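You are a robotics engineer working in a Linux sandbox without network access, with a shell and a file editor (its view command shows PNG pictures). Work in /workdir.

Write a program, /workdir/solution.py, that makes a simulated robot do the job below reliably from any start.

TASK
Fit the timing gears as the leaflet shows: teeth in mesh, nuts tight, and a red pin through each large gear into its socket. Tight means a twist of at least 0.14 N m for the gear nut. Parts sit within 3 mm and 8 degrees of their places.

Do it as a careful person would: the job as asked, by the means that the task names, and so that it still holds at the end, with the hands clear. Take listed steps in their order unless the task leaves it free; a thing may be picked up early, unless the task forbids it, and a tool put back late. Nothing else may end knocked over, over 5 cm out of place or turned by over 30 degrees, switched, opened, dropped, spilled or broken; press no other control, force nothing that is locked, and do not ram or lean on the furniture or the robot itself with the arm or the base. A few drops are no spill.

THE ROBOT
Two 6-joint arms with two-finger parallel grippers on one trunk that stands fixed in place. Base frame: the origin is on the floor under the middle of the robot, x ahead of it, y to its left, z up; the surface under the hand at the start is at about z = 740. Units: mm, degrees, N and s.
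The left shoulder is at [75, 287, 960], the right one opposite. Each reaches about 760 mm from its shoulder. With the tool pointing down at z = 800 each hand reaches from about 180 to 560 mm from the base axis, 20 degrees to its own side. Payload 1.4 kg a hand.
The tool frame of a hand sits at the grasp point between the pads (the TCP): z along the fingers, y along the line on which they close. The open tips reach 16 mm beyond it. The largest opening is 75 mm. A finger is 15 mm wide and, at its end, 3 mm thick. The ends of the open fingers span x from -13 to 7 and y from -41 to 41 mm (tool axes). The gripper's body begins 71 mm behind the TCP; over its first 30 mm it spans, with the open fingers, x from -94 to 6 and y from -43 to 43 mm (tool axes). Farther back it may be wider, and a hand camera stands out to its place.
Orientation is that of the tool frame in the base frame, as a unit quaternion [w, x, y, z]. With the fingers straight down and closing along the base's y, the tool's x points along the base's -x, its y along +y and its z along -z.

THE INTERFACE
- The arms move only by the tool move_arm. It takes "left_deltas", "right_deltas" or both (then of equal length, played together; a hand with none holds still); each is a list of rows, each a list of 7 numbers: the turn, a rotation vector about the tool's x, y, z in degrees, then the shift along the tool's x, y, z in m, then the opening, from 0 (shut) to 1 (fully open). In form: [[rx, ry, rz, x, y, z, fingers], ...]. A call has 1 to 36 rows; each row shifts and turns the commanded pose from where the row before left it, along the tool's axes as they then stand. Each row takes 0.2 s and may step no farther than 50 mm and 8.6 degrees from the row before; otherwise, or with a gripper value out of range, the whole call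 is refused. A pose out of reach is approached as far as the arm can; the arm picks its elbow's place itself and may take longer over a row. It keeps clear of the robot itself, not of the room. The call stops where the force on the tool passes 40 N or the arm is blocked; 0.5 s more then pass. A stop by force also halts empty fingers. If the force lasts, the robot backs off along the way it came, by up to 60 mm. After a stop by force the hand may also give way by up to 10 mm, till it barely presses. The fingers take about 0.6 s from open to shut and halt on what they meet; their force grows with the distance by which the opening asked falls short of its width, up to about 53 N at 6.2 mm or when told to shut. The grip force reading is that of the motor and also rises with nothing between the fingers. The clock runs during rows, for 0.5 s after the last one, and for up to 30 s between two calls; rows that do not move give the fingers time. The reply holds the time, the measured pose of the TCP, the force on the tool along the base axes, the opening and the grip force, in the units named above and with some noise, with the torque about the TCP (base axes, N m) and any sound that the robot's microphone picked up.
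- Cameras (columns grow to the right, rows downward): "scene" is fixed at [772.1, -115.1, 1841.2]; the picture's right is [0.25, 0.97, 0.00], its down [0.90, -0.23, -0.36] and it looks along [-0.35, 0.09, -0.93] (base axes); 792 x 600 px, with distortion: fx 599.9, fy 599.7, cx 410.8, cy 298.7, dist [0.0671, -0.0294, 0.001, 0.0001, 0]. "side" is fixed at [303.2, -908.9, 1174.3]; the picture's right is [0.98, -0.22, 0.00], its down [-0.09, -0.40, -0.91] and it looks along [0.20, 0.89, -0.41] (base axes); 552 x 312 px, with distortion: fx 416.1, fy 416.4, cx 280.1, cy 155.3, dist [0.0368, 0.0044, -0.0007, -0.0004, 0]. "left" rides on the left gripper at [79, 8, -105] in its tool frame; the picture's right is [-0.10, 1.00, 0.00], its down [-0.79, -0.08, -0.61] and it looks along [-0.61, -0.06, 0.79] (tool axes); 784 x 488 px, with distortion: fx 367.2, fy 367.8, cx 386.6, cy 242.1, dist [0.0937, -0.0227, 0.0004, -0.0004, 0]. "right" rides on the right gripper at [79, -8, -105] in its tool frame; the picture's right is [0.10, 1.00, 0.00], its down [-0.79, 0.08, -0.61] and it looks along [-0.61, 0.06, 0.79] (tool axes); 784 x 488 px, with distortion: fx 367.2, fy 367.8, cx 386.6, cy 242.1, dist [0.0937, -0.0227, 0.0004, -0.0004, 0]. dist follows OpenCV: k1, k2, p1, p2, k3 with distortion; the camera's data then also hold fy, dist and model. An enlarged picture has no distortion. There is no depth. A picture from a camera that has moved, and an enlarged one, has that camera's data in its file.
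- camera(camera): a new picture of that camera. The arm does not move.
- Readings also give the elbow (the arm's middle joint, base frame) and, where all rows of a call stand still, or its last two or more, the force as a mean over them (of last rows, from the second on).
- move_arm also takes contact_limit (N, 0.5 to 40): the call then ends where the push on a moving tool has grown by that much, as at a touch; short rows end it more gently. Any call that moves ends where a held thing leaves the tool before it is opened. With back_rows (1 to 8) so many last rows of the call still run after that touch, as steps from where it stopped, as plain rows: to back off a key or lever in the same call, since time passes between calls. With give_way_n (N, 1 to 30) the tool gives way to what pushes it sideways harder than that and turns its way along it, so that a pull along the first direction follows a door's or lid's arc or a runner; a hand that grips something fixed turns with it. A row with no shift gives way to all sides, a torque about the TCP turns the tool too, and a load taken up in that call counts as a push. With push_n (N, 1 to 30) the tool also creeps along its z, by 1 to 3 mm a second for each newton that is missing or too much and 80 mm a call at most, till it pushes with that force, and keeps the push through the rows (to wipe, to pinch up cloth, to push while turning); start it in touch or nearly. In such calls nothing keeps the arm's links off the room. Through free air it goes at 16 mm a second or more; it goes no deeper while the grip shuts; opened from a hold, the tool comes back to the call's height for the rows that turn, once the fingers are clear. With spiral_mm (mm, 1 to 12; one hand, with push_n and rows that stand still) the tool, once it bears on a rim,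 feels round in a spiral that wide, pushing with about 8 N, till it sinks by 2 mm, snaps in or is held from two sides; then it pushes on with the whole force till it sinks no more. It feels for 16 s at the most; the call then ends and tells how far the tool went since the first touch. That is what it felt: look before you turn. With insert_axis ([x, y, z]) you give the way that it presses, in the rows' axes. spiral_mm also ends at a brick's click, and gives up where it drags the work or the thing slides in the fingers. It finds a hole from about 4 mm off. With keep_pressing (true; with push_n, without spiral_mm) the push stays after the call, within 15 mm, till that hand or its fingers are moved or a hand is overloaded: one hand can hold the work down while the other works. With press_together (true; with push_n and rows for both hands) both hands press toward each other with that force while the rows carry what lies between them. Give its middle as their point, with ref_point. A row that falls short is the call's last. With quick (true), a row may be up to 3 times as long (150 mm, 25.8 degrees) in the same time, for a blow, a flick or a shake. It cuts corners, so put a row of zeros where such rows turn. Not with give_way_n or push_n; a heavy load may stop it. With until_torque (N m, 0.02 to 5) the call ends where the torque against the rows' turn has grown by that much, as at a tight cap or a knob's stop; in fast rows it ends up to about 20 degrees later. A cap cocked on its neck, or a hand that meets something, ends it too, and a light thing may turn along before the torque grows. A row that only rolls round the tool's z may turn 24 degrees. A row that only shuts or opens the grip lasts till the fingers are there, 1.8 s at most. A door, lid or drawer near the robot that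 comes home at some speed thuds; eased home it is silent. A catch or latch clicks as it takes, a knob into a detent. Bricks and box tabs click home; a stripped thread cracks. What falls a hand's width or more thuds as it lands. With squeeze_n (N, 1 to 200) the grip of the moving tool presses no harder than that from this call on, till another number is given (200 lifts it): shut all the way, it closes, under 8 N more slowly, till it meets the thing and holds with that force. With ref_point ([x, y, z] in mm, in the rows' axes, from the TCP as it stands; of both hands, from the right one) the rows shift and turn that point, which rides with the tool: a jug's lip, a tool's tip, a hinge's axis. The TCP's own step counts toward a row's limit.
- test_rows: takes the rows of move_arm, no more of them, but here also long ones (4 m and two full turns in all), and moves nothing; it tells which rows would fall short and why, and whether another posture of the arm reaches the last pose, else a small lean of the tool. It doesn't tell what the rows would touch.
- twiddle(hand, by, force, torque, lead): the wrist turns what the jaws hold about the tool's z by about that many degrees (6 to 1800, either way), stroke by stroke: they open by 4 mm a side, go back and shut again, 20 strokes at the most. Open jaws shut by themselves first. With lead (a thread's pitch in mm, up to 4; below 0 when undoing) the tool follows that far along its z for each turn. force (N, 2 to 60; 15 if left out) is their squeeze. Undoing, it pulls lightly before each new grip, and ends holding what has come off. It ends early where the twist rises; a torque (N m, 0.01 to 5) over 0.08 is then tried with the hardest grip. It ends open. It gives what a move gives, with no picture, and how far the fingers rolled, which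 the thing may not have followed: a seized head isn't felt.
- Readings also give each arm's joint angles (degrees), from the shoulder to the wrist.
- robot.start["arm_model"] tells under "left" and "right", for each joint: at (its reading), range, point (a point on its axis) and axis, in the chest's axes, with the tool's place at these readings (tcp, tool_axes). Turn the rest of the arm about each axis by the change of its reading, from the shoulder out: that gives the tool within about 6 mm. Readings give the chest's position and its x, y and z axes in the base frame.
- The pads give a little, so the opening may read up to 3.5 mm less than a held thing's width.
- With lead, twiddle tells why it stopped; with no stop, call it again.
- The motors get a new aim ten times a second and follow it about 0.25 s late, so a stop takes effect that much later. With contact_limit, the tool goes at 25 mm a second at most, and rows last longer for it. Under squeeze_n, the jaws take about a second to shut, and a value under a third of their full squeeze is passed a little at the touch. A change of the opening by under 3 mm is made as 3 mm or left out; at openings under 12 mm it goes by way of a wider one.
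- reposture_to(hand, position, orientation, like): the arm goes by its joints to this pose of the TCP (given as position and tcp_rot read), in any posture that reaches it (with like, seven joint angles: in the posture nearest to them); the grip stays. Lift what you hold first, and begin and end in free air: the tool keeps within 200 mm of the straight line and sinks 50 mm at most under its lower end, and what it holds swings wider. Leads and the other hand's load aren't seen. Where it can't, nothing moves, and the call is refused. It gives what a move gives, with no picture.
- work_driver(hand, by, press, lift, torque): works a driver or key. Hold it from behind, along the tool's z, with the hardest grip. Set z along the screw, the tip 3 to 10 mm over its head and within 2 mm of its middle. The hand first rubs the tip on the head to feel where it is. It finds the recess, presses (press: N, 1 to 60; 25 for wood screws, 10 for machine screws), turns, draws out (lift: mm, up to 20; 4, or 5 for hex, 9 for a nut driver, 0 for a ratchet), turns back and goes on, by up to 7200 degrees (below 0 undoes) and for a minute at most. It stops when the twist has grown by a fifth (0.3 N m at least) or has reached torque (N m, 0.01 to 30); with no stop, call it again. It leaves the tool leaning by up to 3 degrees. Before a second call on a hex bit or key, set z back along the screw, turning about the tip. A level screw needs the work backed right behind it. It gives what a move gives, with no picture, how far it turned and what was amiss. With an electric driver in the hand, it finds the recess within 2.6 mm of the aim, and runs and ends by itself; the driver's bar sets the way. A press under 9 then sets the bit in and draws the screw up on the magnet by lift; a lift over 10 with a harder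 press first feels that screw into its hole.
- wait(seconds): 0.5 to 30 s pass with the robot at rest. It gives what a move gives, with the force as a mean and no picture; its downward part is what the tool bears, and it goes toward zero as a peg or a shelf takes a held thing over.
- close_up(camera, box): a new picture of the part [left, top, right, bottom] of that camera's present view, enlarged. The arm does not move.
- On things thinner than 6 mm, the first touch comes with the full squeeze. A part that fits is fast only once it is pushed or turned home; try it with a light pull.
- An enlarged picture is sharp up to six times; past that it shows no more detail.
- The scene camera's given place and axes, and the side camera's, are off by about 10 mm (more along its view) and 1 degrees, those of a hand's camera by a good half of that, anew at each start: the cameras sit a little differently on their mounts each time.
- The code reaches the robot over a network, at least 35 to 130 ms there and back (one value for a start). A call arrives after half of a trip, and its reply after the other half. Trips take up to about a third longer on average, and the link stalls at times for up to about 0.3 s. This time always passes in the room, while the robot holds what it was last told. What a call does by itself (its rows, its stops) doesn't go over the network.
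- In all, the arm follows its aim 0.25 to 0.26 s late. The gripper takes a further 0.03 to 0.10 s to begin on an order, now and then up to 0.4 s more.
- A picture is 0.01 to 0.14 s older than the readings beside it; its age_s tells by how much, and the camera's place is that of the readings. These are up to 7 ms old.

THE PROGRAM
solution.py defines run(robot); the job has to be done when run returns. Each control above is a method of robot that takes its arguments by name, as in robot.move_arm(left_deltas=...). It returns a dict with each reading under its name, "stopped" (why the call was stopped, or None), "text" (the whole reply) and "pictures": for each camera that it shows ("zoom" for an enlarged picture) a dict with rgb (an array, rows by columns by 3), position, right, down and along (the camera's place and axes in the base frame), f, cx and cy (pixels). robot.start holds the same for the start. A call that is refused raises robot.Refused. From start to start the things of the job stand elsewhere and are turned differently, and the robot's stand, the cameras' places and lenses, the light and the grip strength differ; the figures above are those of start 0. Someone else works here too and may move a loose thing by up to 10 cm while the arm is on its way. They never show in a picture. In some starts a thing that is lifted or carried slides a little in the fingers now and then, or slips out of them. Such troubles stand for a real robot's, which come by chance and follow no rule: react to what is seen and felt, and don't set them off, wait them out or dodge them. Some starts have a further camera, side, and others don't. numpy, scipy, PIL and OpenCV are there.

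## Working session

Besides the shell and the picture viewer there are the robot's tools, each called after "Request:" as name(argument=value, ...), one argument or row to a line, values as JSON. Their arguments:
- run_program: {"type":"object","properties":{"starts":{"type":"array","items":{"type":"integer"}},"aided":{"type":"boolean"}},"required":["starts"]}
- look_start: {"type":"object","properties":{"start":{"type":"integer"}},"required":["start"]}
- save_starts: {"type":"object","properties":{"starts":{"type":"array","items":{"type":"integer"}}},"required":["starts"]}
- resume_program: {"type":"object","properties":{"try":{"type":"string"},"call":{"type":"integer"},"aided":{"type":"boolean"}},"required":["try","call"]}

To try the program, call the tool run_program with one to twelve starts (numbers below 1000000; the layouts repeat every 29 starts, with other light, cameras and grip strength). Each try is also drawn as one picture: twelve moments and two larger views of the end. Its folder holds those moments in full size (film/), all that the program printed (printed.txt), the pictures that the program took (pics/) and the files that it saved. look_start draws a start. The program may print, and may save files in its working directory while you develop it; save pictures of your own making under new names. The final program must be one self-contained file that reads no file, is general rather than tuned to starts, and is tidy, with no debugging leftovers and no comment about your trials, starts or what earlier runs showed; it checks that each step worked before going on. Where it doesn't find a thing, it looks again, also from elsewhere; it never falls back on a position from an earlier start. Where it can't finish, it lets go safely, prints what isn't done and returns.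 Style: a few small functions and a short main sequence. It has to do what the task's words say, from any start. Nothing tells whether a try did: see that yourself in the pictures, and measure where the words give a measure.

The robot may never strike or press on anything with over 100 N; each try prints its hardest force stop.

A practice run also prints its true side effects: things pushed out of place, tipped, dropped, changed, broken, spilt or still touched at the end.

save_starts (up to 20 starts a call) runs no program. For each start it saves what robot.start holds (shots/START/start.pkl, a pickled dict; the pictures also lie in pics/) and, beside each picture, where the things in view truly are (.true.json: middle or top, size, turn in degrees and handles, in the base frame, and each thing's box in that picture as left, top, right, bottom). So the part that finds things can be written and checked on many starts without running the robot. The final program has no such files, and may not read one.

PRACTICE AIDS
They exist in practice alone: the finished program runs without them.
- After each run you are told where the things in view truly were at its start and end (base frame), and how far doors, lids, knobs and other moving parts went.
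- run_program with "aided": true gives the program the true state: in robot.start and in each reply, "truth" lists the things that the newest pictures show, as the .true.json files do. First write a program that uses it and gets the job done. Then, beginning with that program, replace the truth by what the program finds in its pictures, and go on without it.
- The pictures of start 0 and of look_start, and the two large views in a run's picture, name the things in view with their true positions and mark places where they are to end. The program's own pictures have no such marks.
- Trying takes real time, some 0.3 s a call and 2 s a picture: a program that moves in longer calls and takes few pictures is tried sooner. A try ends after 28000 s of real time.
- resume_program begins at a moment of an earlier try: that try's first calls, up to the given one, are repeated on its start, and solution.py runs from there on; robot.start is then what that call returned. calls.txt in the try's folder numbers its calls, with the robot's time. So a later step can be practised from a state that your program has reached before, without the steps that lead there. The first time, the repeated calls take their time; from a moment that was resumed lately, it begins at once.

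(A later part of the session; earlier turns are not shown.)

```bash
cd /workdir && ls -la . src dev tools && wc -l src/* dev/*.py && cat tools/build.sh && cat src/a_geom.py src/b_shape.py src/c_parts.py
```

```text
.:
total 88
drwxr-xr-x  9 agent agent  4096 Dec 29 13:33 .
drwxr-xr-x 22 root  root   4096 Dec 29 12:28 ..
drwxr-xr-x  2 agent agent  4096 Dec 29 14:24 dev
drwxr-xr-x  2 agent agent  4096 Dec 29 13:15 pics
drwxr-xr-x 22 agent agent  4096 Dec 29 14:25 runs
drwxr-xr-x 31 agent agent  4096 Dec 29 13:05 shots
-rw-r--r--  1 agent agent 46274 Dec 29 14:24 solution.py
drwxr-xr-x  2 agent agent  4096 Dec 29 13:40 src
drwxr-xr-x  3 agent agent  4096 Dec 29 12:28 start0
drwxr-xr-x  2 agent agent  4096 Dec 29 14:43 tools

dev:
total 68
drwxr-xr-x 2 agent agent  4096 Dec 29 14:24 .
drwxr-xr-x 9 agent agent  4096 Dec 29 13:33 ..
-rw-r--r-- 1 agent agent  2078 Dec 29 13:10 base0.py
-rw-r--r-- 1 agent agent  1168 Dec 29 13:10 e1.py
-rw-r--r-- 1 agent agent  2455 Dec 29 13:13 e2.py
-rw-r--r-- 1 agent agent  3287 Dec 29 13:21 e3.py
-rw-r--r-- 1 agent agent  2161 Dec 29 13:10 kin.py
-rw-r--r-- 1 agent agent  1657 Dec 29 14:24 m1.py
-rw-r--r-- 1 agent agent  1652 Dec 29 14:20 m2.py
-rw-r--r-- 1 agent agent  1752 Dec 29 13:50 rec.py
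-rw-r--r-- 1 agent agent  7883 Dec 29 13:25 vis0.py
-rw-r--r-- 1 agent agent  6061 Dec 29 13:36 x1.py
-rw-r--r-- 1 agent agent 10489 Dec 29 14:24 x2.py

src:
total 52
drwxr-xr-x 2 agent agent 4096 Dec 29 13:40 .
drwxr-xr-x 9 agent agent 4096 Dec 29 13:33 ..
-rw-r--r-- 1 agent agent 1602 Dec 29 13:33 a_geom.py
-rw-r--r-- 1 agent agent 3576 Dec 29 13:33 b_shape.py
-rw-r--r-- 1 agent agent 4725 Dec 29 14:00 c_parts.py
-rw-r--r-- 1 agent agent 7811 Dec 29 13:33 d_vision.py
-rw-r--r-- 1 agent agent 2441 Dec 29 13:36 e_camera.py
-rw-r--r-- 1 agent agent 9875 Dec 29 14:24 f_arm.py
-rw-r--r-- 1 agent agent 2346 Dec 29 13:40 g_plan.py

tools:
total 112
drwxr-xr-x 2 agent agent 4096 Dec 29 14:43 .
drwxr-xr-x 9 agent agent 4096 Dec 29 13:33 ..
-rw-r--r-- 1 agent agent  894 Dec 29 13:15 ba0.py
-rw-r--r-- 1 agent agent 2183 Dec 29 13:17 ba1.py
-rw-r--r-- 1 agent agent 5178 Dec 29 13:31 ba2.pkl
-rw-r--r-- 1 agent agent 1982 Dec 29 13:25 ba2.py
-rw-r--r-- 1 agent agent 4990 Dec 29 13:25 ba3.py
-rwxr-xr-x 1 agent agent  308 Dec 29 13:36 build.sh
-rw-r--r-- 1 agent agent 1873 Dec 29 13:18 cal1.py
-rw-r--r-- 1 agent agent  124 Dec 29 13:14 ex.py
-rw-r--r-- 1 agent agent 2157 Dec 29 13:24 fin1.py
-rw-r--r-- 1 agent agent 3102 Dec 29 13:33 fin2.py
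-rw-r--r-- 1 agent agent  985 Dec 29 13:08 lay.py
-rw-r--r-- 1 agent agent 1504 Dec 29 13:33 lib.py
-rw-r--r-- 1 agent agent  599 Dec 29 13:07 mos.py
-rw-r--r-- 1 agent agent 1918 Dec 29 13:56 parts_fit.py
-rw-r--r-- 1 agent agent 2124 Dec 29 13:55 replay.py
-rw-r--r-- 1 agent agent 3535 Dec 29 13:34 rim.py
-rw-r--r-- 1 agent agent  917 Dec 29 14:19 servo.py
-rw-r--r-- 1 agent agent  497 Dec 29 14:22 servo2.py
-rw-r--r-- 1 agent agent 1100 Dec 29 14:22 servo3.py
-rw-r--r-- 1 agent agent  849 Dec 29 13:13 t1.py
-rw-r--r-- 1 agent agent  827 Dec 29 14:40 t2.py
-rw-r--r-- 1 agent agent  931 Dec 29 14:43 t3.py
-rw-r--r-- 1 agent agent 1024 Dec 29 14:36 top.py
-rw-r--r-- 1 agent agent 1766 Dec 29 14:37 top2.py
   68 src/a_geom.py
   75 src/b_shape.py
   96 src/c_parts.py
  135 src/d_vision.py
   45 src/e_camera.py
  195 src/f_arm.py
   55 src/g_plan.py
   40 dev/base0.py
   24 dev/e1.py
   35 dev/e2.py
   55 dev/e3.py
   48 dev/kin.py
   21 dev/m1.py
   28 dev/m2.py
   32 dev/rec.py
  138 dev/vis0.py
   93 dev/x1.py
  160 dev/x2.py
 1343 total
#!/bin/bash
# build.sh UPTO devfiles... : src files up to that letter + dev files
cd /workdir; u=$1; shift
(for f in src/*.py; do b=$(basename $f); [[ ! ${b:0:1} > $u ]] && cat $f; done; for f in "$@"; do cat dev/$f; done) > solution.py
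python3 -c "import ast;ast.parse(open('/workdir/solution.py').read())"
import itertools

import cv2
import numpy as np
from scipy.linalg import block_diag
from scipy.spatial.transform import Rotation

# Lengths are in mm and angles in degrees. The world frame is the base frame, raised to the table top.
TABLE = 740.0
X, Y, Z = np.eye(3)
inv, norm = np.linalg.inv, np.linalg.norm


# ---------------------------------------------------------------- geometry

def rot(axis, angle=1.0):
    return cv2.Rodrigues(np.radians(angle) * np.asarray(axis, float))[0]


def pose(R=np.eye(3), p=(0, 0, 0)):
    T = np.eye(4)
    T[:3, :3], T[:3, 3] = R, p
    return T


def shift(p):
    return pose(p=p)


def upright(p, yaw=0.0):
    return pose(rot(Z, yaw), p)


def nudge(v):
    """The motion with shift v[:3] and rotation vector v[3:]."""
    return pose(rot(v[3:]), v[:3])


def twist(T):
    """The inverse of nudge."""
    return np.r_[T[:3, 3], np.degrees(cv2.Rodrigues(T[:3, :3].copy())[0].ravel())]


def apply(T, points):
    return np.asarray(points) @ T[:3, :3].T + T[:3, 3]


def polar(r, angle, z=0.0):
    a = np.radians(angle)
    return np.stack(np.broadcast_arrays(r * np.cos(a), r * np.sin(a), z), -1)


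def bearing(v):
    return np.degrees(np.arctan2(v[1], v[0]))


def wrap(angle, period=360.0):
    return (angle + period / 2) % period - period / 2


def tilt_of(T):
    return np.degrees(np.arccos(np.clip(T[2, 2], -1, 1)))


def slope(function, x):
    """How the pose function(x) moves, in its own frame, with each element of x."""
    back = inv(function(x))
    return np.stack([twist(back @ function(x + 0.02 * e)) / 0.02 for e in np.eye(len(x))], 1)


# ---------------------------------------------------------------- shapes

class Shape:
    """The edges of a thing, and the upright rings (x, y, inner r, outer r, low z, high z) that it fills."""

    def __init__(self):
        self.points, self.tangents = np.zeros((0, 3)), np.zeros((0, 3))
        self.walls, self.rings = np.zeros((0, 6)), np.zeros((0, 6))

    def add(self, points, tangents):
        self.points, self.tangents = np.vstack([self.points, points]), np.vstack([self.tangents, tangents])
        return self

    def circle(self, r, z, at=(0, 0), count=32):
        angles = (np.arange(count) + 0.5) * 360 / count
        return self.add(polar(r, angles, z) + [*at, 0], polar(1, angles + 90))

    def path(self, corners, spacing):
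        corners = np.asarray(corners, float)
        for a, b in zip(corners, corners[1:]):
            count = max(1, round(norm(b - a) / spacing))
            steps = (np.arange(count)[:, None] + 0.5) / count
            self.add(a + steps * (b - a), np.tile((b - a) / norm(b - a), (count, 1)))
        return self

    def solid(self, inner, outer, low, high, at=(0, 0)):
        self.rings = np.vstack([self.rings, [*at, inner or -1, outer, low, high]])
        return self

    def lathe(self, profile, bore=0, at=(0, 0), smooth=()):
        """A turned body; its (r, z) profile has a sharp edge at each corner that is not listed as smooth."""
        for k, (r, z) in enumerate(profile):
            if k not in smooth:
                self.circle(r, z, at)
        for (r0, z0), (r1, z1) in zip(profile, profile[1:]):
            if z1 > z0:
                self.solid(bore, min(r0, r1), z0, z1, at)
            if z1 > z0 + 3:
                self.walls = np.vstack([self.walls, [*at, r0, z0, r1, z1]])
        return self

    def include(self, other, p):
        x, y, z = p
        self.walls = np.vstack([self.walls, other.walls + [x, y, 0, z, 0, z]])
        self.rings = np.vstack([self.rings, other.rings + [x, y, 0, 0, z, z]])
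        return self.add(other.points + p, other.tangents)

    def edges(self, eye):
        """The sharp edges, and the outlines that the round walls show to this eye."""
        points, tangents = [self.points], [self.tangents]
        steps = np.arange(1, 7)[:, None] / 7
        for x, y, r0, z0, r1, z1 in self.walls:
            ray = eye[:2] - (x, y)
            level = r0 + (r1 - r0) * (eye[2] - z0) / (z1 - z0)
            half = np.degrees(np.arccos(np.clip(level / norm(ray), -1, 1)))
            for angle in (bearing(ray) - half, bearing(ray) + half):
                low, high = polar(r0, angle, z0), polar(r1, angle, z1)
                points.append(low + steps * (high - low) + [x, y, 0])
                tangents.append(np.tile((high - low) / norm(high - low), (6, 1)))
        return np.vstack(points), np.vstack(tangents)


def hidden(points, eye, rings, slack=0.15):
    """Which of the points the rings hide from the eye."""
    x, y, inner, outer, low, high = rings.T
    ray = eye - points
    rise = np.where(abs(ray[:, 2:]) < 1e-6, 1e-6, ray[:, 2:])
    a, b = (np.clip((z - points[:, 2:]) / rise, 0, 1) for z in (low + slack, high - slack))
    enter, leave = np.minimum(a, b), np.maximum(a, b)
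    px, py, dx, dy = points[:, :1] - x, points[:, 1:2] - y, ray[:, :1], ray[:, 1:2]
    nearest = np.clip(-(px * dx + py * dy) / (dx * dx + dy * dy + 1e-9), enter, leave)
    r0, r1, r2 = (np.hypot(px + t * dx, py + t * dy) for t in (nearest, enter, leave))
    return ((leave > enter) & (r0 < outer - slack) & (np.maximum(r1, r2) > inner + slack)).any(1)


# ---------------------------------------------------------------- the case, the parts and the hand

STUDS = {'crank': (-55.6, 0), 'idler': (0, 0), 'cam': (26.1, 71.9), 'pump': (26.1, -71.9)}
SOCKETS = {'cam': (36.95, 96.55), 'pump': (34.1, -97.6)}
LUGS = [(-97, -6.9), (-25.7, 105.3), (27, 134.8), (66, 120.5), (87.1, -84.9), (47.7, -131), (-12, -120.9)]
BOSS, SHOULDER, STUD_TIP = 17.6, 42.1, 62.0
FACE, HUB_TOP, PIN_CIRCLE, NUT_TOP = 11.0, 24.0, 27.0, 12.65
TEETH = {'cam': 28, 'pump': 28, 'idler': 23, 'crank': 14}


def case_shape():
    shape = Shape()
    for at in STUDS.values():
        shape.lathe([(15.9, 8.1), (14.4, BOSS), (8.9, BOSS), (8.9, 40.2), (7.5, SHOULDER), (4.9, SHOULDER),
                     (4.9, 61), (3.95, STUD_TIP)], at=at, smooth=(5, 6))
    for at in SOCKETS.values():
        shape.lathe([(7.8, 8.1), (7.8, 16.2)], 4.1, at).circle(4.1, 16.2, at)
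    for at in LUGS:
        shape.circle(7, 17, at, 16).circle(3.1, 16.2, at, 12).solid(4, 7, 0, 17, at)
    half = np.vstack([polar(59.2, np.arange(10, 131, 20), 16.6) + [*STUDS['cam'], 0],
                      polar(38, np.array([150, 170]), 16.6) + [*STUDS['crank'], 0]])
    return shape.path(np.vstack([half, half[::-1] * [1, -1, 1], half[:1]]), 3.5)


def hub_shape(name):
    hub, bore = (16.93, 12.15) if name == 'idler' else (14.95, 9.15)
    shape = Shape().lathe([(hub, FACE), (hub, 23.15), (hub - 0.82, HUB_TOP)], bore)
    return shape.circle(bore + 1.2, HUB_TOP).circle(bore, 22.7)


def gear_shape(name):
    """A tooth, and the pin's hole if there is one, lie on the x axis."""
    shape, pitch = hub_shape(name), 1.5 * TEETH[name]
    radii = np.array([-3.95, 0, 3, 3, 0, -3.95]) + pitch
    tooth = np.degrees(np.array([-2.35, -2.06, -0.68, 0.68, 2.06, 2.35]) / radii)
    angles = (np.arange(TEETH[name])[:, None] * 360 / TEETH[name] + tooth).ravel()
    corners = polar(np.tile(radii, TEETH[name]), angles, FACE)
    shape.path(np.vstack([corners, corners[:1]]), 2.5).solid(9, pitch - 3.9, 0, FACE)
    if name in SOCKETS:
        shape.circle(7.42, FACE, (PIN_CIRCLE, 0)).circle(4.3, FACE, (PIN_CIRCLE, 0))
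    return shape


def nut_shape():
    """A flat faces along the y axis."""
    shape = Shape().circle(10.25, 1.1).circle(5.18, NUT_TOP).solid(5, 8.5, 0, NUT_TOP)
    corners = polar(9.815, np.arange(7) * 60, NUT_TOP)
    for corner in corners[:6]:
        shape.path([corner - 10 * Z, corner], 2.5)
    return shape.path(corners, 1.5)


class Kind:
    """A kind of part: its edges, its cylinders (radius, top), and its width and the fingertips' height in a grip."""

    def __init__(self, shape, bulk, width, pinch, weight, period=0.0, round_edges=None):
        self.shape, self.bulk, self.width, self.pinch, self.weight = shape, bulk, width, pinch, weight
        self.period, self.round_edges = period, round_edges or shape
        self.radius, self.height = np.max(bulk, 0)


def gear_kind(name):
    tip, hub = 1.5 * TEETH[name] + 3, 17 if name == 'idler' else 15
    return Kind(gear_shape(name), [(tip, FACE), (hub, HUB_TOP)], 2 * hub, 13.5, 0.16 * TEETH[name] ** 2 / 28, 360 / TEETH[name],
                hub_shape(name).solid(9, tip, 0, FACE))


CASE = case_shape()
KINDS = {name: gear_kind(name) for name in TEETH}
KINDS['bush'] = Kind(Shape().lathe([(11.93, 0.6), (11.93, 23.15), (11.15, 24)], 9.2).circle(9.97, 24), [(12, 24)], 24, 10, 0.4)
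KINDS['washer'] = Kind(Shape().lathe([(13.97, 0), (13.97, 3.9)], 5.6).circle(6.36, 3.9), [(14, 4)], 28, -2, 0.15)
KINDS['nut'] = Kind(nut_shape(), [(10.2, 13)], 17, 4, 0.2, 60, Shape().circle(10.25, 1.1).solid(5, 9.8, 0, NUT_TOP))
KINDS['pin'] = Kind(Shape().lathe([(3.9, 0), (3.9, 25), (7, 25), (7, 50), (5.55, 52)], smooth=(1,)), [(7, 52)], 14, 38, 0.2)

# A finger's cross-sections: z, rear x and thickness. Its front lies at FINGER_FRONT.
FINGER = [(16, -6.3, 3), (-11, -30, 7.6), (-26, -48, 13.6), (-42, -75, 21), (-60, -94, 29)]
FINGER_FRONT = 5.1


def finger_outline(opening):
    shape = Shape()
    for side in (1, -1):
        pad = [(-27, 0.3, -8), (-7.3, 0, 15)], [(-5.3, 0, 16), (4.1, 0, 16)]
        back = [(FINGER_FRONT, thickness, z) for z, _, thickness in FINGER[:3]]
        for line in (*pad, back, [(FINGER_FRONT, 0.3, 16), (FINGER_FRONT, 2.2, 16)]):
            shape.path((np.array(line) + [0, opening / 2, 0]) * [1, side, 1], 1.0)
    return shape


def finger_blocks(opening):
    """The corners of the convex blocks that the two fingers are made of."""
    rims = np.array([[(FINGER_FRONT, 0, z), (FINGER_FRONT, thickness, z), (rear, 3, z), (rear, 0, z)]
                     for z, rear, thickness in FINGER]) + [0, opening / 2, 0]
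    return [np.vstack(pair) * [1, side, 1] for side in (1, -1) for pair in zip(rims, rims[1:])]
```

```bash
cd /workdir && cat src/d_vision.py src/e_camera.py
```

```text
# ---------------------------------------------------------------- vision

class View:
    """An enlarged picture, in which shapes are fitted to the edges. M is a thing's pose in the camera's frame."""

    def __init__(self, picture):
        self.rgb, self.f = np.asarray(picture['rgb']), picture['f']
        self.centre = np.array([picture['cx'], picture['cy']])
        self.size = np.array(self.rgb.shape[1::-1])
        axes = Rotation.from_matrix(np.array([picture[k] for k in ('right', 'down', 'along')]).T)
        self.given = pose(axes.as_matrix(), np.array(picture['position']) - TABLE * Z)
        self.covered = np.zeros(self.rgb.shape[:2], np.uint8)
        self.cache = {}

    def pixels(self, points):
        return points[..., :2] / np.maximum(points[..., 2:], 5) * self.f + self.centre

    def cover(self, points, margin=1.0):
        """Leaves out what lies behind the hull of these points."""
        hull = cv2.convexHull(np.round(self.pixels(points)).astype(np.int32))
        cv2.fillConvexPoly(self.covered, hull, 1)
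        cv2.polylines(self.covered, [hull], True, 1, 3 + int(2 * margin * self.f / max(points[:, 2].mean(), 100)))

    def shows(self, points):
        uv = self.pixels(points)
        inside = (uv > 4).all(-1) & (uv < self.size - 5).all(-1) & (points[..., 2] > 20)
        u, v = np.moveaxis(np.clip(uv, 0, self.size - 1).astype(int), -1, 0)
        return inside & (self.covered[v, u] == 0)

    def colours(self, points):
        u, v = self.pixels(points[self.shows(points)]).round().astype(int).T
        return cv2.blur(self.rgb, (3, 3))[v, u].astype(float)

    def gradients(self, shrink, blur):
        if (shrink, blur) not in self.cache:
            small = cv2.resize(self.rgb, None, fx=1 / shrink, fy=1 / shrink, interpolation=cv2.INTER_AREA)
            tone = cv2.GaussianBlur(16 * np.sqrt(small.astype(np.float32) + 8), (0, 0), blur)
            self.cache[shrink, blur] = cv2.Sobel(tone, -1, 1, 0) / 8, cv2.Sobel(tone, -1, 0, 1) / 8
        return self.cache[shrink, blur]

    def grain(self, shrink):
        """The direction of the edges as a doubled angle (cosine, sine), fading where they are faint."""
        if shrink not in self.cache:
            gx, gy = self.gradients(shrink, 0.7)
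            power = (gx * gx + gy * gy).sum(2) + 30
            self.cache[shrink] = np.dstack([(gx * gx - gy * gy).sum(2) / power, 2 * (gx * gy).sum(2) / power])
        return self.cache[shrink]

    def outline(self, shape, M, screen=None):
        """The visible edge points of a shape, with their normals in the picture."""
        eye = inv(M)[:3, 3]
        points, tangents = shape.edges(eye)
        keep = self.shows(apply(M, points))
        keep[keep] = ~hidden(points[keep], eye, shape.rings)
        if screen:
            keep[keep] = ~screen(points[keep])
        seen = apply(M, points[keep])
        along = self.pixels(seen + 0.1 * tangents[keep] @ M[:3, :3].T) - self.pixels(seen)
        return points[keep], along[:, ::-1] * [1, -1] / (norm(along, axis=1, keepdims=True) + 1e-9)

    def motion(self, M, points):
        """The pixels of the points, and how they move with a nudge of the thing."""
        uv = self.pixels(apply(M, points))
        return uv, np.stack([self.pixels(apply(M @ nudge(0.01 * e), points)) - uv for e in np.eye(6)], -1) / 0.01

    def nearest_edges(self, uv, normals, reach):
        """For each point: how far along its normal the picture has an edge, and how clear that is."""
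        steps = np.arange(-np.ceil(reach) - 1, np.ceil(reach) + 1.1, 0.5)
        at = (uv[:, None] + steps[:, None] * normals[:, None]).astype(np.float32)
        gx, gy = (cv2.remap(g, at, None, cv2.INTER_CUBIC) for g in self.gradients(1, 1.0 if reach < 5 else 1.6))
        nx, ny = normals[:, None, :1], normals[:, None, 1:]
        edge = norm(gx * nx + gy * ny, axis=-1) - norm(gx * ny - gy * nx, axis=-1)
        before, middle, after = edge[:, :-2], edge[:, 1:-1], edge[:, 2:]
        peaks = np.where((middle >= before) & (middle > after) & (middle > 1), middle, 0)
        best = (np.sqrt(peaks) * np.exp(-1.4 * (steps[1:-1] / reach) ** 2)).argmax(1)
        a, b, c, peak = (values[np.arange(len(uv)), best] for values in (before, middle, after, peaks))
        fraction = np.clip(0.25 * (a - c) / np.minimum(a - 2 * b + c, -1e-6), -0.5, 0.5)
        return steps[best + 1] + fraction, np.minimum(peak / 6, 1)

    def search(self, shape, M, spread, screen):
        """A rough search within the covariance spread: (score, pose, step in pixels)."""
        points, normals = self.outline(shape, M, screen)
        if len(points) < 20:
            return -1.0, M, 1
        every = len(points) // 300 + 1
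        points, normals = points[::every], normals[::every]
        uv, moves = self.motion(M, points)
        modes = moves @ np.linalg.cholesky(spread)
        reach = 3 * norm(modes.mean(0), 2) + 4
        bends = modes - modes.mean(0)
        _, sizes, ways = np.linalg.svd(bends.reshape(-1, 6) / np.sqrt(len(uv)), full_matrices=False)
        step = int(np.clip(max(reach / 24, sizes[0] / 4, self.f / norm(M[:3, 3]) / 2.5) + 0.5, 1, 8))
        half = int(min(reach / step, 40))
        pad = half + 30
        padded = np.pad(self.grain(step), ((pad, pad), (pad, pad), (0, 0)))
        windows = np.lib.stride_tricks.sliding_window_view(padded, (2 * half + 1,) * 2, (0, 1))
        wanted = np.c_[normals[:, 0] ** 2 - normals[:, 1] ** 2, 2 * normals.prod(1)].astype(np.float32) / len(uv)
        offsets = np.stack(np.meshgrid(*[np.arange(-half, half + 1) * step] * 2), -1)
        penalty = 0.04 * (offsets ** 2).sum(-1) / reach ** 2
        counts = [min(int(2.5 * size / (1.2 * step) + 0.5), 7) for size in sizes[:2]]
        best = -1.0, uv
        for amounts in itertools.product(*[np.arange(-n, n + 1) * 2.5 / (n + 0.5) for n in counts]):
            bent = uv + bends @ (amounts @ ways[:2])
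            u, v = np.clip(np.round((bent + 0.5) / step - 0.5).astype(int) + 30, 0, np.array(windows.shape[1::-1]) - 1).T
            scores = np.tensordot(wanted, windows[v, u], 2) - penalty - 0.004 * np.dot(amounts, amounts)
            if scores.max() > best[0]:
                best = scores.max(), bent + offsets.reshape(-1, 2)[scores.argmax()]
        found = M
        for _ in range(2):
            uv, moves = self.motion(found, points)
            moves = moves.reshape(-1, 6) / (3 * step)
            pull = moves.T @ (best[1] - uv).ravel() / (3 * step) - inv(spread) @ twist(inv(M) @ found)
            found = found @ nudge(np.linalg.solve(moves.T @ moves + inv(spread), pull))
        return best[0], found, step

    def fit(self, shape, M, spread, screen=None):
        """The pose near M at which the shape lies best on the edges: (score, pose, information matrix)."""
        score, found, step = self.search(shape, M, spread, screen)
        for k, reach in enumerate([2 * step + 2, 2 * step + 1, step + 2, step + 1.5, 2, 2]):
            if k % 3 == 0:
                points, normals = self.outline(shape, found, screen)
            if score < 0 or len(points) < 20:
                return 0.0, M, np.zeros((6, 6))
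            uv, moves = self.motion(found, points)
            gaps, clear = self.nearest_edges(uv, normals, reach)
            moves, change = (moves * normals[..., None]).sum(1), np.zeros(6)
            home = inv(spread) @ twist(inv(M) @ found)
            for _ in range(5):
                weights = clear / (1 + ((gaps - moves @ change) / (0.3 * reach)) ** 2)
                information = moves.T @ (moves * weights[:, None])
                change = np.linalg.solve(information + inv(spread), moves.T @ (weights * gaps) - home)
            found = found @ nudge(change)
        return np.mean(clear * (abs(gaps - moves @ change) < 0.9)), found, information


class Camera:
    """A camera whose true pose is learnt from what it sees: pose(x), for errors x with covariance P."""

    def __init__(self, robot, name):
        self.robot, self.name = robot, name
        picture = robot.start['pictures'][name]
        self.whole, self.barrel = View(picture), picture.get('dist', [0])[0]
        self.x, self.P = np.zeros(6), np.diag(np.square([8, 8, 14, 1, 1, 1.0]))

    def pose(self, x=None):
        return self.whole.given @ nudge(self.x if x is None else x)

    def look(self, point, radius):
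        """An enlarged picture of the ball of this radius around a point."""
        seen, size = apply(inv(self.pose()), point), self.whole.size
        ray = seen[:2] / max(seen[2], 20)
        middle = self.whole.centre + self.whole.f * ray * (1 + self.barrel * min(ray @ ray, 1))
        half = size / 2 * np.clip(2 * radius * self.whole.f * (1 + ray @ ray) / max(norm(seen), 20) / size[1], 1 / 6, 1)
        middle = np.clip(middle, half, size - half)
        box = [float(v) for v in (*(middle - half), *(middle + half))]
        return View(self.robot.close_up(camera=self.name, box=box)['pictures']['zoom'])

    def locate(self, view, shape, T, sigma, turns=(0,), screen=None, eye=None, enough=0.45):
        """Fits a shape that is expected at T, give or take sigma: (score, pose). A good fit calibrates the camera."""
        eye, count = eye or self.pose, len(self.x)
        start, P = np.r_[self.x, np.zeros(6)], block_diag(self.P, np.diag(np.square(sigma)))
        fits = []
        for turn in turns:
            def place(x, guess=T @ upright((0, 0, 0), turn)):
                return inv(eye(x[:count])) @ guess @ nudge(x[count:])
            G = slope(place, start)
            fits.append((*view.fit(shape, place(start), G @ P @ G.T + 1e-4 * np.eye(6), screen), place))
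        score, found, information, place = max(fits, key=lambda fit: fit[0])
        information = information @ inv(np.eye(6) + np.diag(np.square([0.1] * 3 + [0.05] * 3)) @ information)
        x = start
        for _ in range(2):
            G = slope(place, x)
            gain = P @ G.T @ information @ inv(np.eye(6) + G @ P @ G.T @ information)
            x = start + gain @ (twist(inv(place(x)) @ found) + G @ (x - start))
        if score >= enough:
            P = P - gain @ G @ P
            self.x, self.P = x[:count], (P + P.T)[:count, :count] / 2
        return score, eye(x[:count]) @ place(x)
```

```bash
cd /workdir && cat src/f_arm.py src/g_plan.py
```

```text
# ---------------------------------------------------------------- the arms

LINKS = [(0, 0, 0), (20, 0, 0), (0, 0, 264), (-60, 0, 245), (0, 0, 74.1), (0, 0, 0)]
TOOL = np.array([44, 0, 166.2])
LIMITS = np.array([[-148, -88, 2, -88, 2, -118], [173, 118, 175, 88, 178, 118]], float)
FRICTION = np.array([0.17, 0.38, 0.19, 0.14, 0.18, 0.21])  # degrees by which a joint trails its aim
SOFTNESS = np.array([0.72, 0.72, 0.72, 1.4, 5.7, 5.7])  # degrees by which a joint yields to 1 N m

# What is learnt of an arm: where its base is; each joint's zero, sag, play and passing error; its camera's mount.
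BASE, ZERO, SAG, PLAY, PASSING, MOUNT = slice(0, 3), *(slice(k, k + 6) for k in range(3, 33, 6))
PASSING_SIGMA = np.array([0.1, 0.06, 0.08, 0.12, 0.15, 0.15])
ARM_MEAN = np.r_[[0] * 9, 0, 0.05, 0.05, 0.1, 0.1, 0, 0.15, 0, 0, 0, 0.1, 0.1, [0] * 12]
ARM_SIGMA = np.r_[25, 25, 2, [2.2] * 6, 0.01, 0.08, 0.1, 0.3, 0.3, 0.3, 0.1, 0.03, 0.05, 0.05, 0.15, 0.15,
                  PASSING_SIGMA, 4, 4, 6, 0.4, 0.4, 0.4]


def tool_turn(yaw, pitch):
    """The fingers point down, tipped toward yaw by pitch, and close along a level line."""
    return rot(Z, yaw) @ rot(Y, 180 - pitch)


def leverage(joints, point):
    """The torque on each joint from a weight of 1 N at the point."""
    arms, axes = point - joints[:, 0], joints[:, 1]
    return (arms[:, 0] * axes[:, 1] - arms[:, 1] * axes[:, 0]) / 1000


class Arm(Camera):
    """An arm and its camera. Poses are true ones in the world; q are the joint angles as the motors read them."""

    def __init__(self, robot, name):
        super().__init__(robot, name)
        self.side = 1 if name == 'left' else -1
        self.root = np.array([60, 300 * self.side, 960 - TABLE])
        self.axes = np.array([-self.side * Z, Y, Y, Y, -self.side * X, -self.side * Z])
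        self.x, self.P = ARM_MEAN.copy(), np.diag(ARM_SIGMA ** 2)
        self.lean, self.droop, self.load = np.zeros(6), np.zeros(3), 0.0
        self.order = self.read(robot.start)
        self.q, self.opening = self.solve(self.order), self.width
        self.mount = inv(self.order) @ self.whole.given
        self.terms = self.error_terms(self.q, self.lean)

    def chain(self, q):
        """The tool's pose, and each joint's place and axis."""
        R, p, joints = np.eye(3), self.root, []
        for link, axis, angle in zip(LINKS, self.axes, q - [0, 0, 0, 0, 90, 0]):
            p, R = p + R @ link, R @ rot(axis, angle)
            joints.append((p, R @ axis))
        return pose(R, p + R @ TOOL), np.array(joints)

    def solve(self, T):
        """The joint angles of the nominal arm for a tool pose; out of reach, the elbow's is below its limit."""
        wrist = T[:3, 3] - T[:3, :3] @ TOOL - self.root
        swing = bearing(wrist)
        R = rot(Z, -swing) @ T[:3, :3]
        pitch = np.arctan2(R[0, 2], R[2, 2]) % (2 * np.pi)
        r, z = norm(wrist[:2]) - 20 - 74.1 * np.sin(pitch), wrist[2] - 74.1 * np.cos(pitch)
        upper, fore = 264, np.hypot(245, 60)
        cosine = (r * r + z * z - upper ** 2 - fore ** 2) / (2 * upper * fore)
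        bend = np.arccos(np.clip(cosine, -1, 1))
        shoulder = np.arctan2(r, z) - np.arctan2(fore * np.sin(bend), upper + fore * np.cos(bend))
        elbow = bend + np.arctan2(60, 245) if cosine < 1 else 0
        side, roll = np.arcsin(np.clip(-R[1, 2], -1, 1)), np.arctan2(R[1, 0], R[1, 1])
        angles = np.degrees([shoulder, elbow, pitch - shoulder - elbow, -self.side * side, -self.side * roll])
        return np.r_[-self.side * swing, angles + [0, 0, 0, 90, 0]]

    def error_terms(self, q, lean):
        """The matrix that gives the joints' errors from x."""
        T, joints = self.chain(q)
        places = joints[:, 0]
        weights = [(1, 15, places[1:3].mean(0)), (2, 10, places[2:4].mean(0)), (3, 9, places[4]),
                   (5, 7, places[5] + 80 * T[:3, 2]), (5, self.load, T[:3, 3])]
        torques = sum(weight * leverage(joints, at) * (np.arange(6) <= last) for last, weight, at in weights)
        terms = np.zeros((6, len(self.x)))
        terms[:, ZERO] = terms[:, PASSING] = np.eye(6)
        terms[:, SAG], terms[:, PLAY] = np.diag(torques), -np.diag(lean)
        return terms

    def tool(self, x=None):
        x = self.x if x is None else x
        return shift(x[BASE]) @ self.chain(self.q + self.terms @ x)[0]

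    def eye(self, x=None):
        """The camera's pose in the tool's frame."""
        return self.mount @ nudge((self.x if x is None else x)[MOUNT])

    def pose(self, x=None):
        return self.tool(x) @ self.eye(x)

    def readings_for(self, T):
        """The readings at which the tool, coming from where it is, is truly at T."""
        true = self.solve(shift(-self.x[BASE]) @ T)
        lean = np.clip(self.lean + (true - self.q - self.terms @ self.x) / 0.15, -1, 1)
        return true - self.error_terms(true, lean) @ self.x

    def read(self, reply):
        w, *xyz = reply[self.name + '_tcp_rot']
        self.width, self.force = reply[self.name + '_width'], np.array(reply[self.name + '_wrist_force'])
        self.torque = np.array(reply[self.name + '_ft_torque'])
        return pose(Rotation.from_quat([*xyz, w]).as_matrix(), np.array(reply[self.name + '_position']) - TABLE * Z)

    def moved(self, path):
        """Notes that the joints have gone along this path."""
        travel = 0
        for q in path:
            self.lean = np.clip(self.lean + (q - self.q) / 0.15, -1, 1)
            travel, self.q = travel + abs(q - self.q), q
        fade = np.ones(len(self.x))
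        fade[PASSING] = np.exp(-travel / 10 - 0.3 * np.minimum(travel, 0.5))
        self.x, self.P = fade * self.x, np.outer(fade, fade) * self.P
        self.P[PASSING, PASSING] += np.diag(PASSING_SIGMA ** 2 * (1 - fade[PASSING] ** 2))
        self.terms = self.error_terms(self.q, self.lean)

    def look(self, point, radius):
        view = super().look(point, radius)
        self.moved([self.solve(view.given @ inv(self.mount))])
        for block in finger_blocks(self.width):
            view.cover(apply(inv(self.eye()), block))
        view.cover(apply(inv(self.eye()), list(itertools.product((6, -94), (-70, 70), (-55, -75)))))
        return view

    def aim(self, q):
        """Where to aim the soft joints so that they come to q, bearing the load; a load below 0 presses down."""
        T, joints = self.chain(q)
        return q - SOFTNESS * self.load * leverage(joints, apply(T, 12 * Z))

    def order_to(self, q):
        """The rows that bring the commanded pose to these joint angles."""
        goal = shift(self.droop) @ self.chain(q)[0]
        step, self.order = twist(inv(self.order) @ goal), goal
        count = int(max(norm(step[:3]) / 48, norm(step[3:]) / 8.4)) + 1
        ways = [rot(step[3:], -k / count) @ step[:3] / count / 1000 for k in range(count)]
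        return [[float(v) for v in (*step[3:] / count, *way, self.opening / 75)] for way in ways]

    def rows(self, path, start=None):
        """Rows along a path of readings, with each joint aimed ahead by as much as friction holds it back."""
        rows, push, before = [], np.zeros(6), self.q if start is None else start
        for q in path:
            push, before = np.clip(push + (q - before) / 0.08, -1, 1), q
            rows += self.order_to(self.aim(q) + FRICTION * push)
        return rows

    def rest(self, count):
        return [[0, 0, 0, 0, 0, 0, float(self.opening / 75)]] * count

    def send(self, rows, path=(), **options):
        """Runs the rows; tells whether they ran to their end."""
        for first in range(0, len(rows), 36):
            reply = self.robot.move_arm(**{self.name + '_deltas': rows[first:first + 36]}, **options)
            reading = self.read(reply)
            cut_short = bool(reply['stopped']) or 'out of reach' in reply['text']
            if cut_short:
                break
        self.moved([*([] if cut_short else path[:-1]), self.solve(reading)])
        if cut_short or 'push_n' in options:
            self.order = reading
        return not cut_short

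    def follow(self, path, free=True, rest=0, **options):
        """Goes along a path of readings. In free air, what the joints fall short by is made up for from then on."""
        done = self.send(self.rows(path) + self.rest(rest), path, **options)
        if done and free:
            self.droop += 0.3 * (self.chain(path[-1])[0] - self.chain(self.q)[0])[:3, 3]
        return done

    def sweep(self, start, goal, stride=32.0, turn=6.5):
        """A straight path in joint space, cut into rows."""
        poses = [self.chain(q)[0] for q in np.linspace(start, goal, 7)]
        steps = [twist(inv(a) @ b) for a, b in zip(poses, poses[1:])]
        count = 6 * max(max(norm(step[:3]) / stride, norm(step[3:]) / turn) for step in steps)
        return list(np.linspace(start, goal, int(count) + 2)[1:])

    def line(self, start, goal, stride=15.0, turn=6.0):
        """A straight path of the tool, cut into rows."""
        spin, way = twist(inv(start) @ goal)[3:], goal[:3, 3] - start[:3, 3]
        count = int(max(norm(way) / stride, norm(spin) / turn)) + 1
        return [self.readings_for(pose(start[:3, :3] @ rot(spin, k / count), start[:3, 3] + way * k / count))
                for k in range(1, count + 1)]

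    def go(self, T, stride=15.0, **options):
        return self.follow(self.line(self.tool(), T, stride), **options)

    def settle(self, T, within, tries=5):
        """Goes to T and corrects till the fingertips are that near it; half as near will do in height."""
        for _ in range(tries):
            if norm((apply(self.tool(), 12 * Z) - apply(T, 12 * Z)) * [1, 1, 0.5]) < within:
                return True
            self.go(T)
        return False

    def grip(self, opening, rest=3, **options):
        self.opening = opening
        self.send(self.rest(rest), **options)


# ---------------------------------------------------------------- planning

CARRY = 78.0  # the height at which what hangs lowest clears the studs and the standing pins
YAWS = np.arange(-130, 131, 10)


class Part:
    def __init__(self, name, T):
        self.name, self.kind, self.T, self.fitted = name, KINDS[name], T, False

    def columns(self):
        """Upright cylinders (x, y, radius, top) that hold the part."""
        x, y, z = self.T[:3, 3]
        return [(x, y, radius, z + top) for radius, top in self.kind.bulk]


def grasp_pose(kind, base, yaw, pitch):
    """The tool's pose with the fingertips on an upright part whose underside is centred on base."""
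    R, lean = tool_turn(yaw, pitch), np.sin(np.radians(pitch))
    return pose(R, base + Z * (kind.pinch + (FINGER_FRONT - 3 * lean) * abs(lean)) - R @ [3 * lean, 0, 16])


def hand_points(arm, opening):
    """Points on the fingers, the gripper's body and the camera, in the tool's frame."""
    fingers = [np.linspace(block[:4], block[4:], 5).reshape(-1, 3) for block in finger_blocks(opening)]
    fingers += [(rim[::4] + rim[3::4]) / 2 for rim in fingers]
    body = list(itertools.product(np.linspace(-94, 6, 6), np.linspace(-43, 43, 5), [-71]))
    camera = apply(arm.eye(), list(itertools.product((-12, 0, 12), (-12, 0, 12), (-23, -11, 1))))
    return np.vstack([*fingers, body, camera])


def clearance(points, columns):
    x, y, radius, top = np.array(columns).T
    return np.maximum(np.hypot(points[:, :1] - x, points[:, 1:2] - y) - radius, points[:, 2:] - top).min()


def strain(arm, T):
    """How awkward a pose is for the arm's joints; infinite where they can't take it."""
    q = arm.solve(shift(-arm.x[BASE]) @ T) - arm.x[ZERO]
    spare = min((q - LIMITS[0]).min(), (LIMITS[1] - q).min(), q[2] - 24)
    return np.inf if spare < 3 else 20 / spare + (q[5] / 60) ** 2 + ((q[4] - 90) / 40) ** 2


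def awkwardness(arm, T, lift, hand, columns):
    """The cost of coming straight down to T by lift, with these points of the hand among these columns."""
    cost = strain(arm, T)
    if cost < np.inf:
        cost = max(cost, strain(arm, shift(lift * Z) @ T))
    if cost < np.inf:
        points = apply(T, hand)
        room = min(clearance(points, columns), points[-27:, 2].min())
        cost += np.inf if room < 1.5 else 15 / room
    return cost
```

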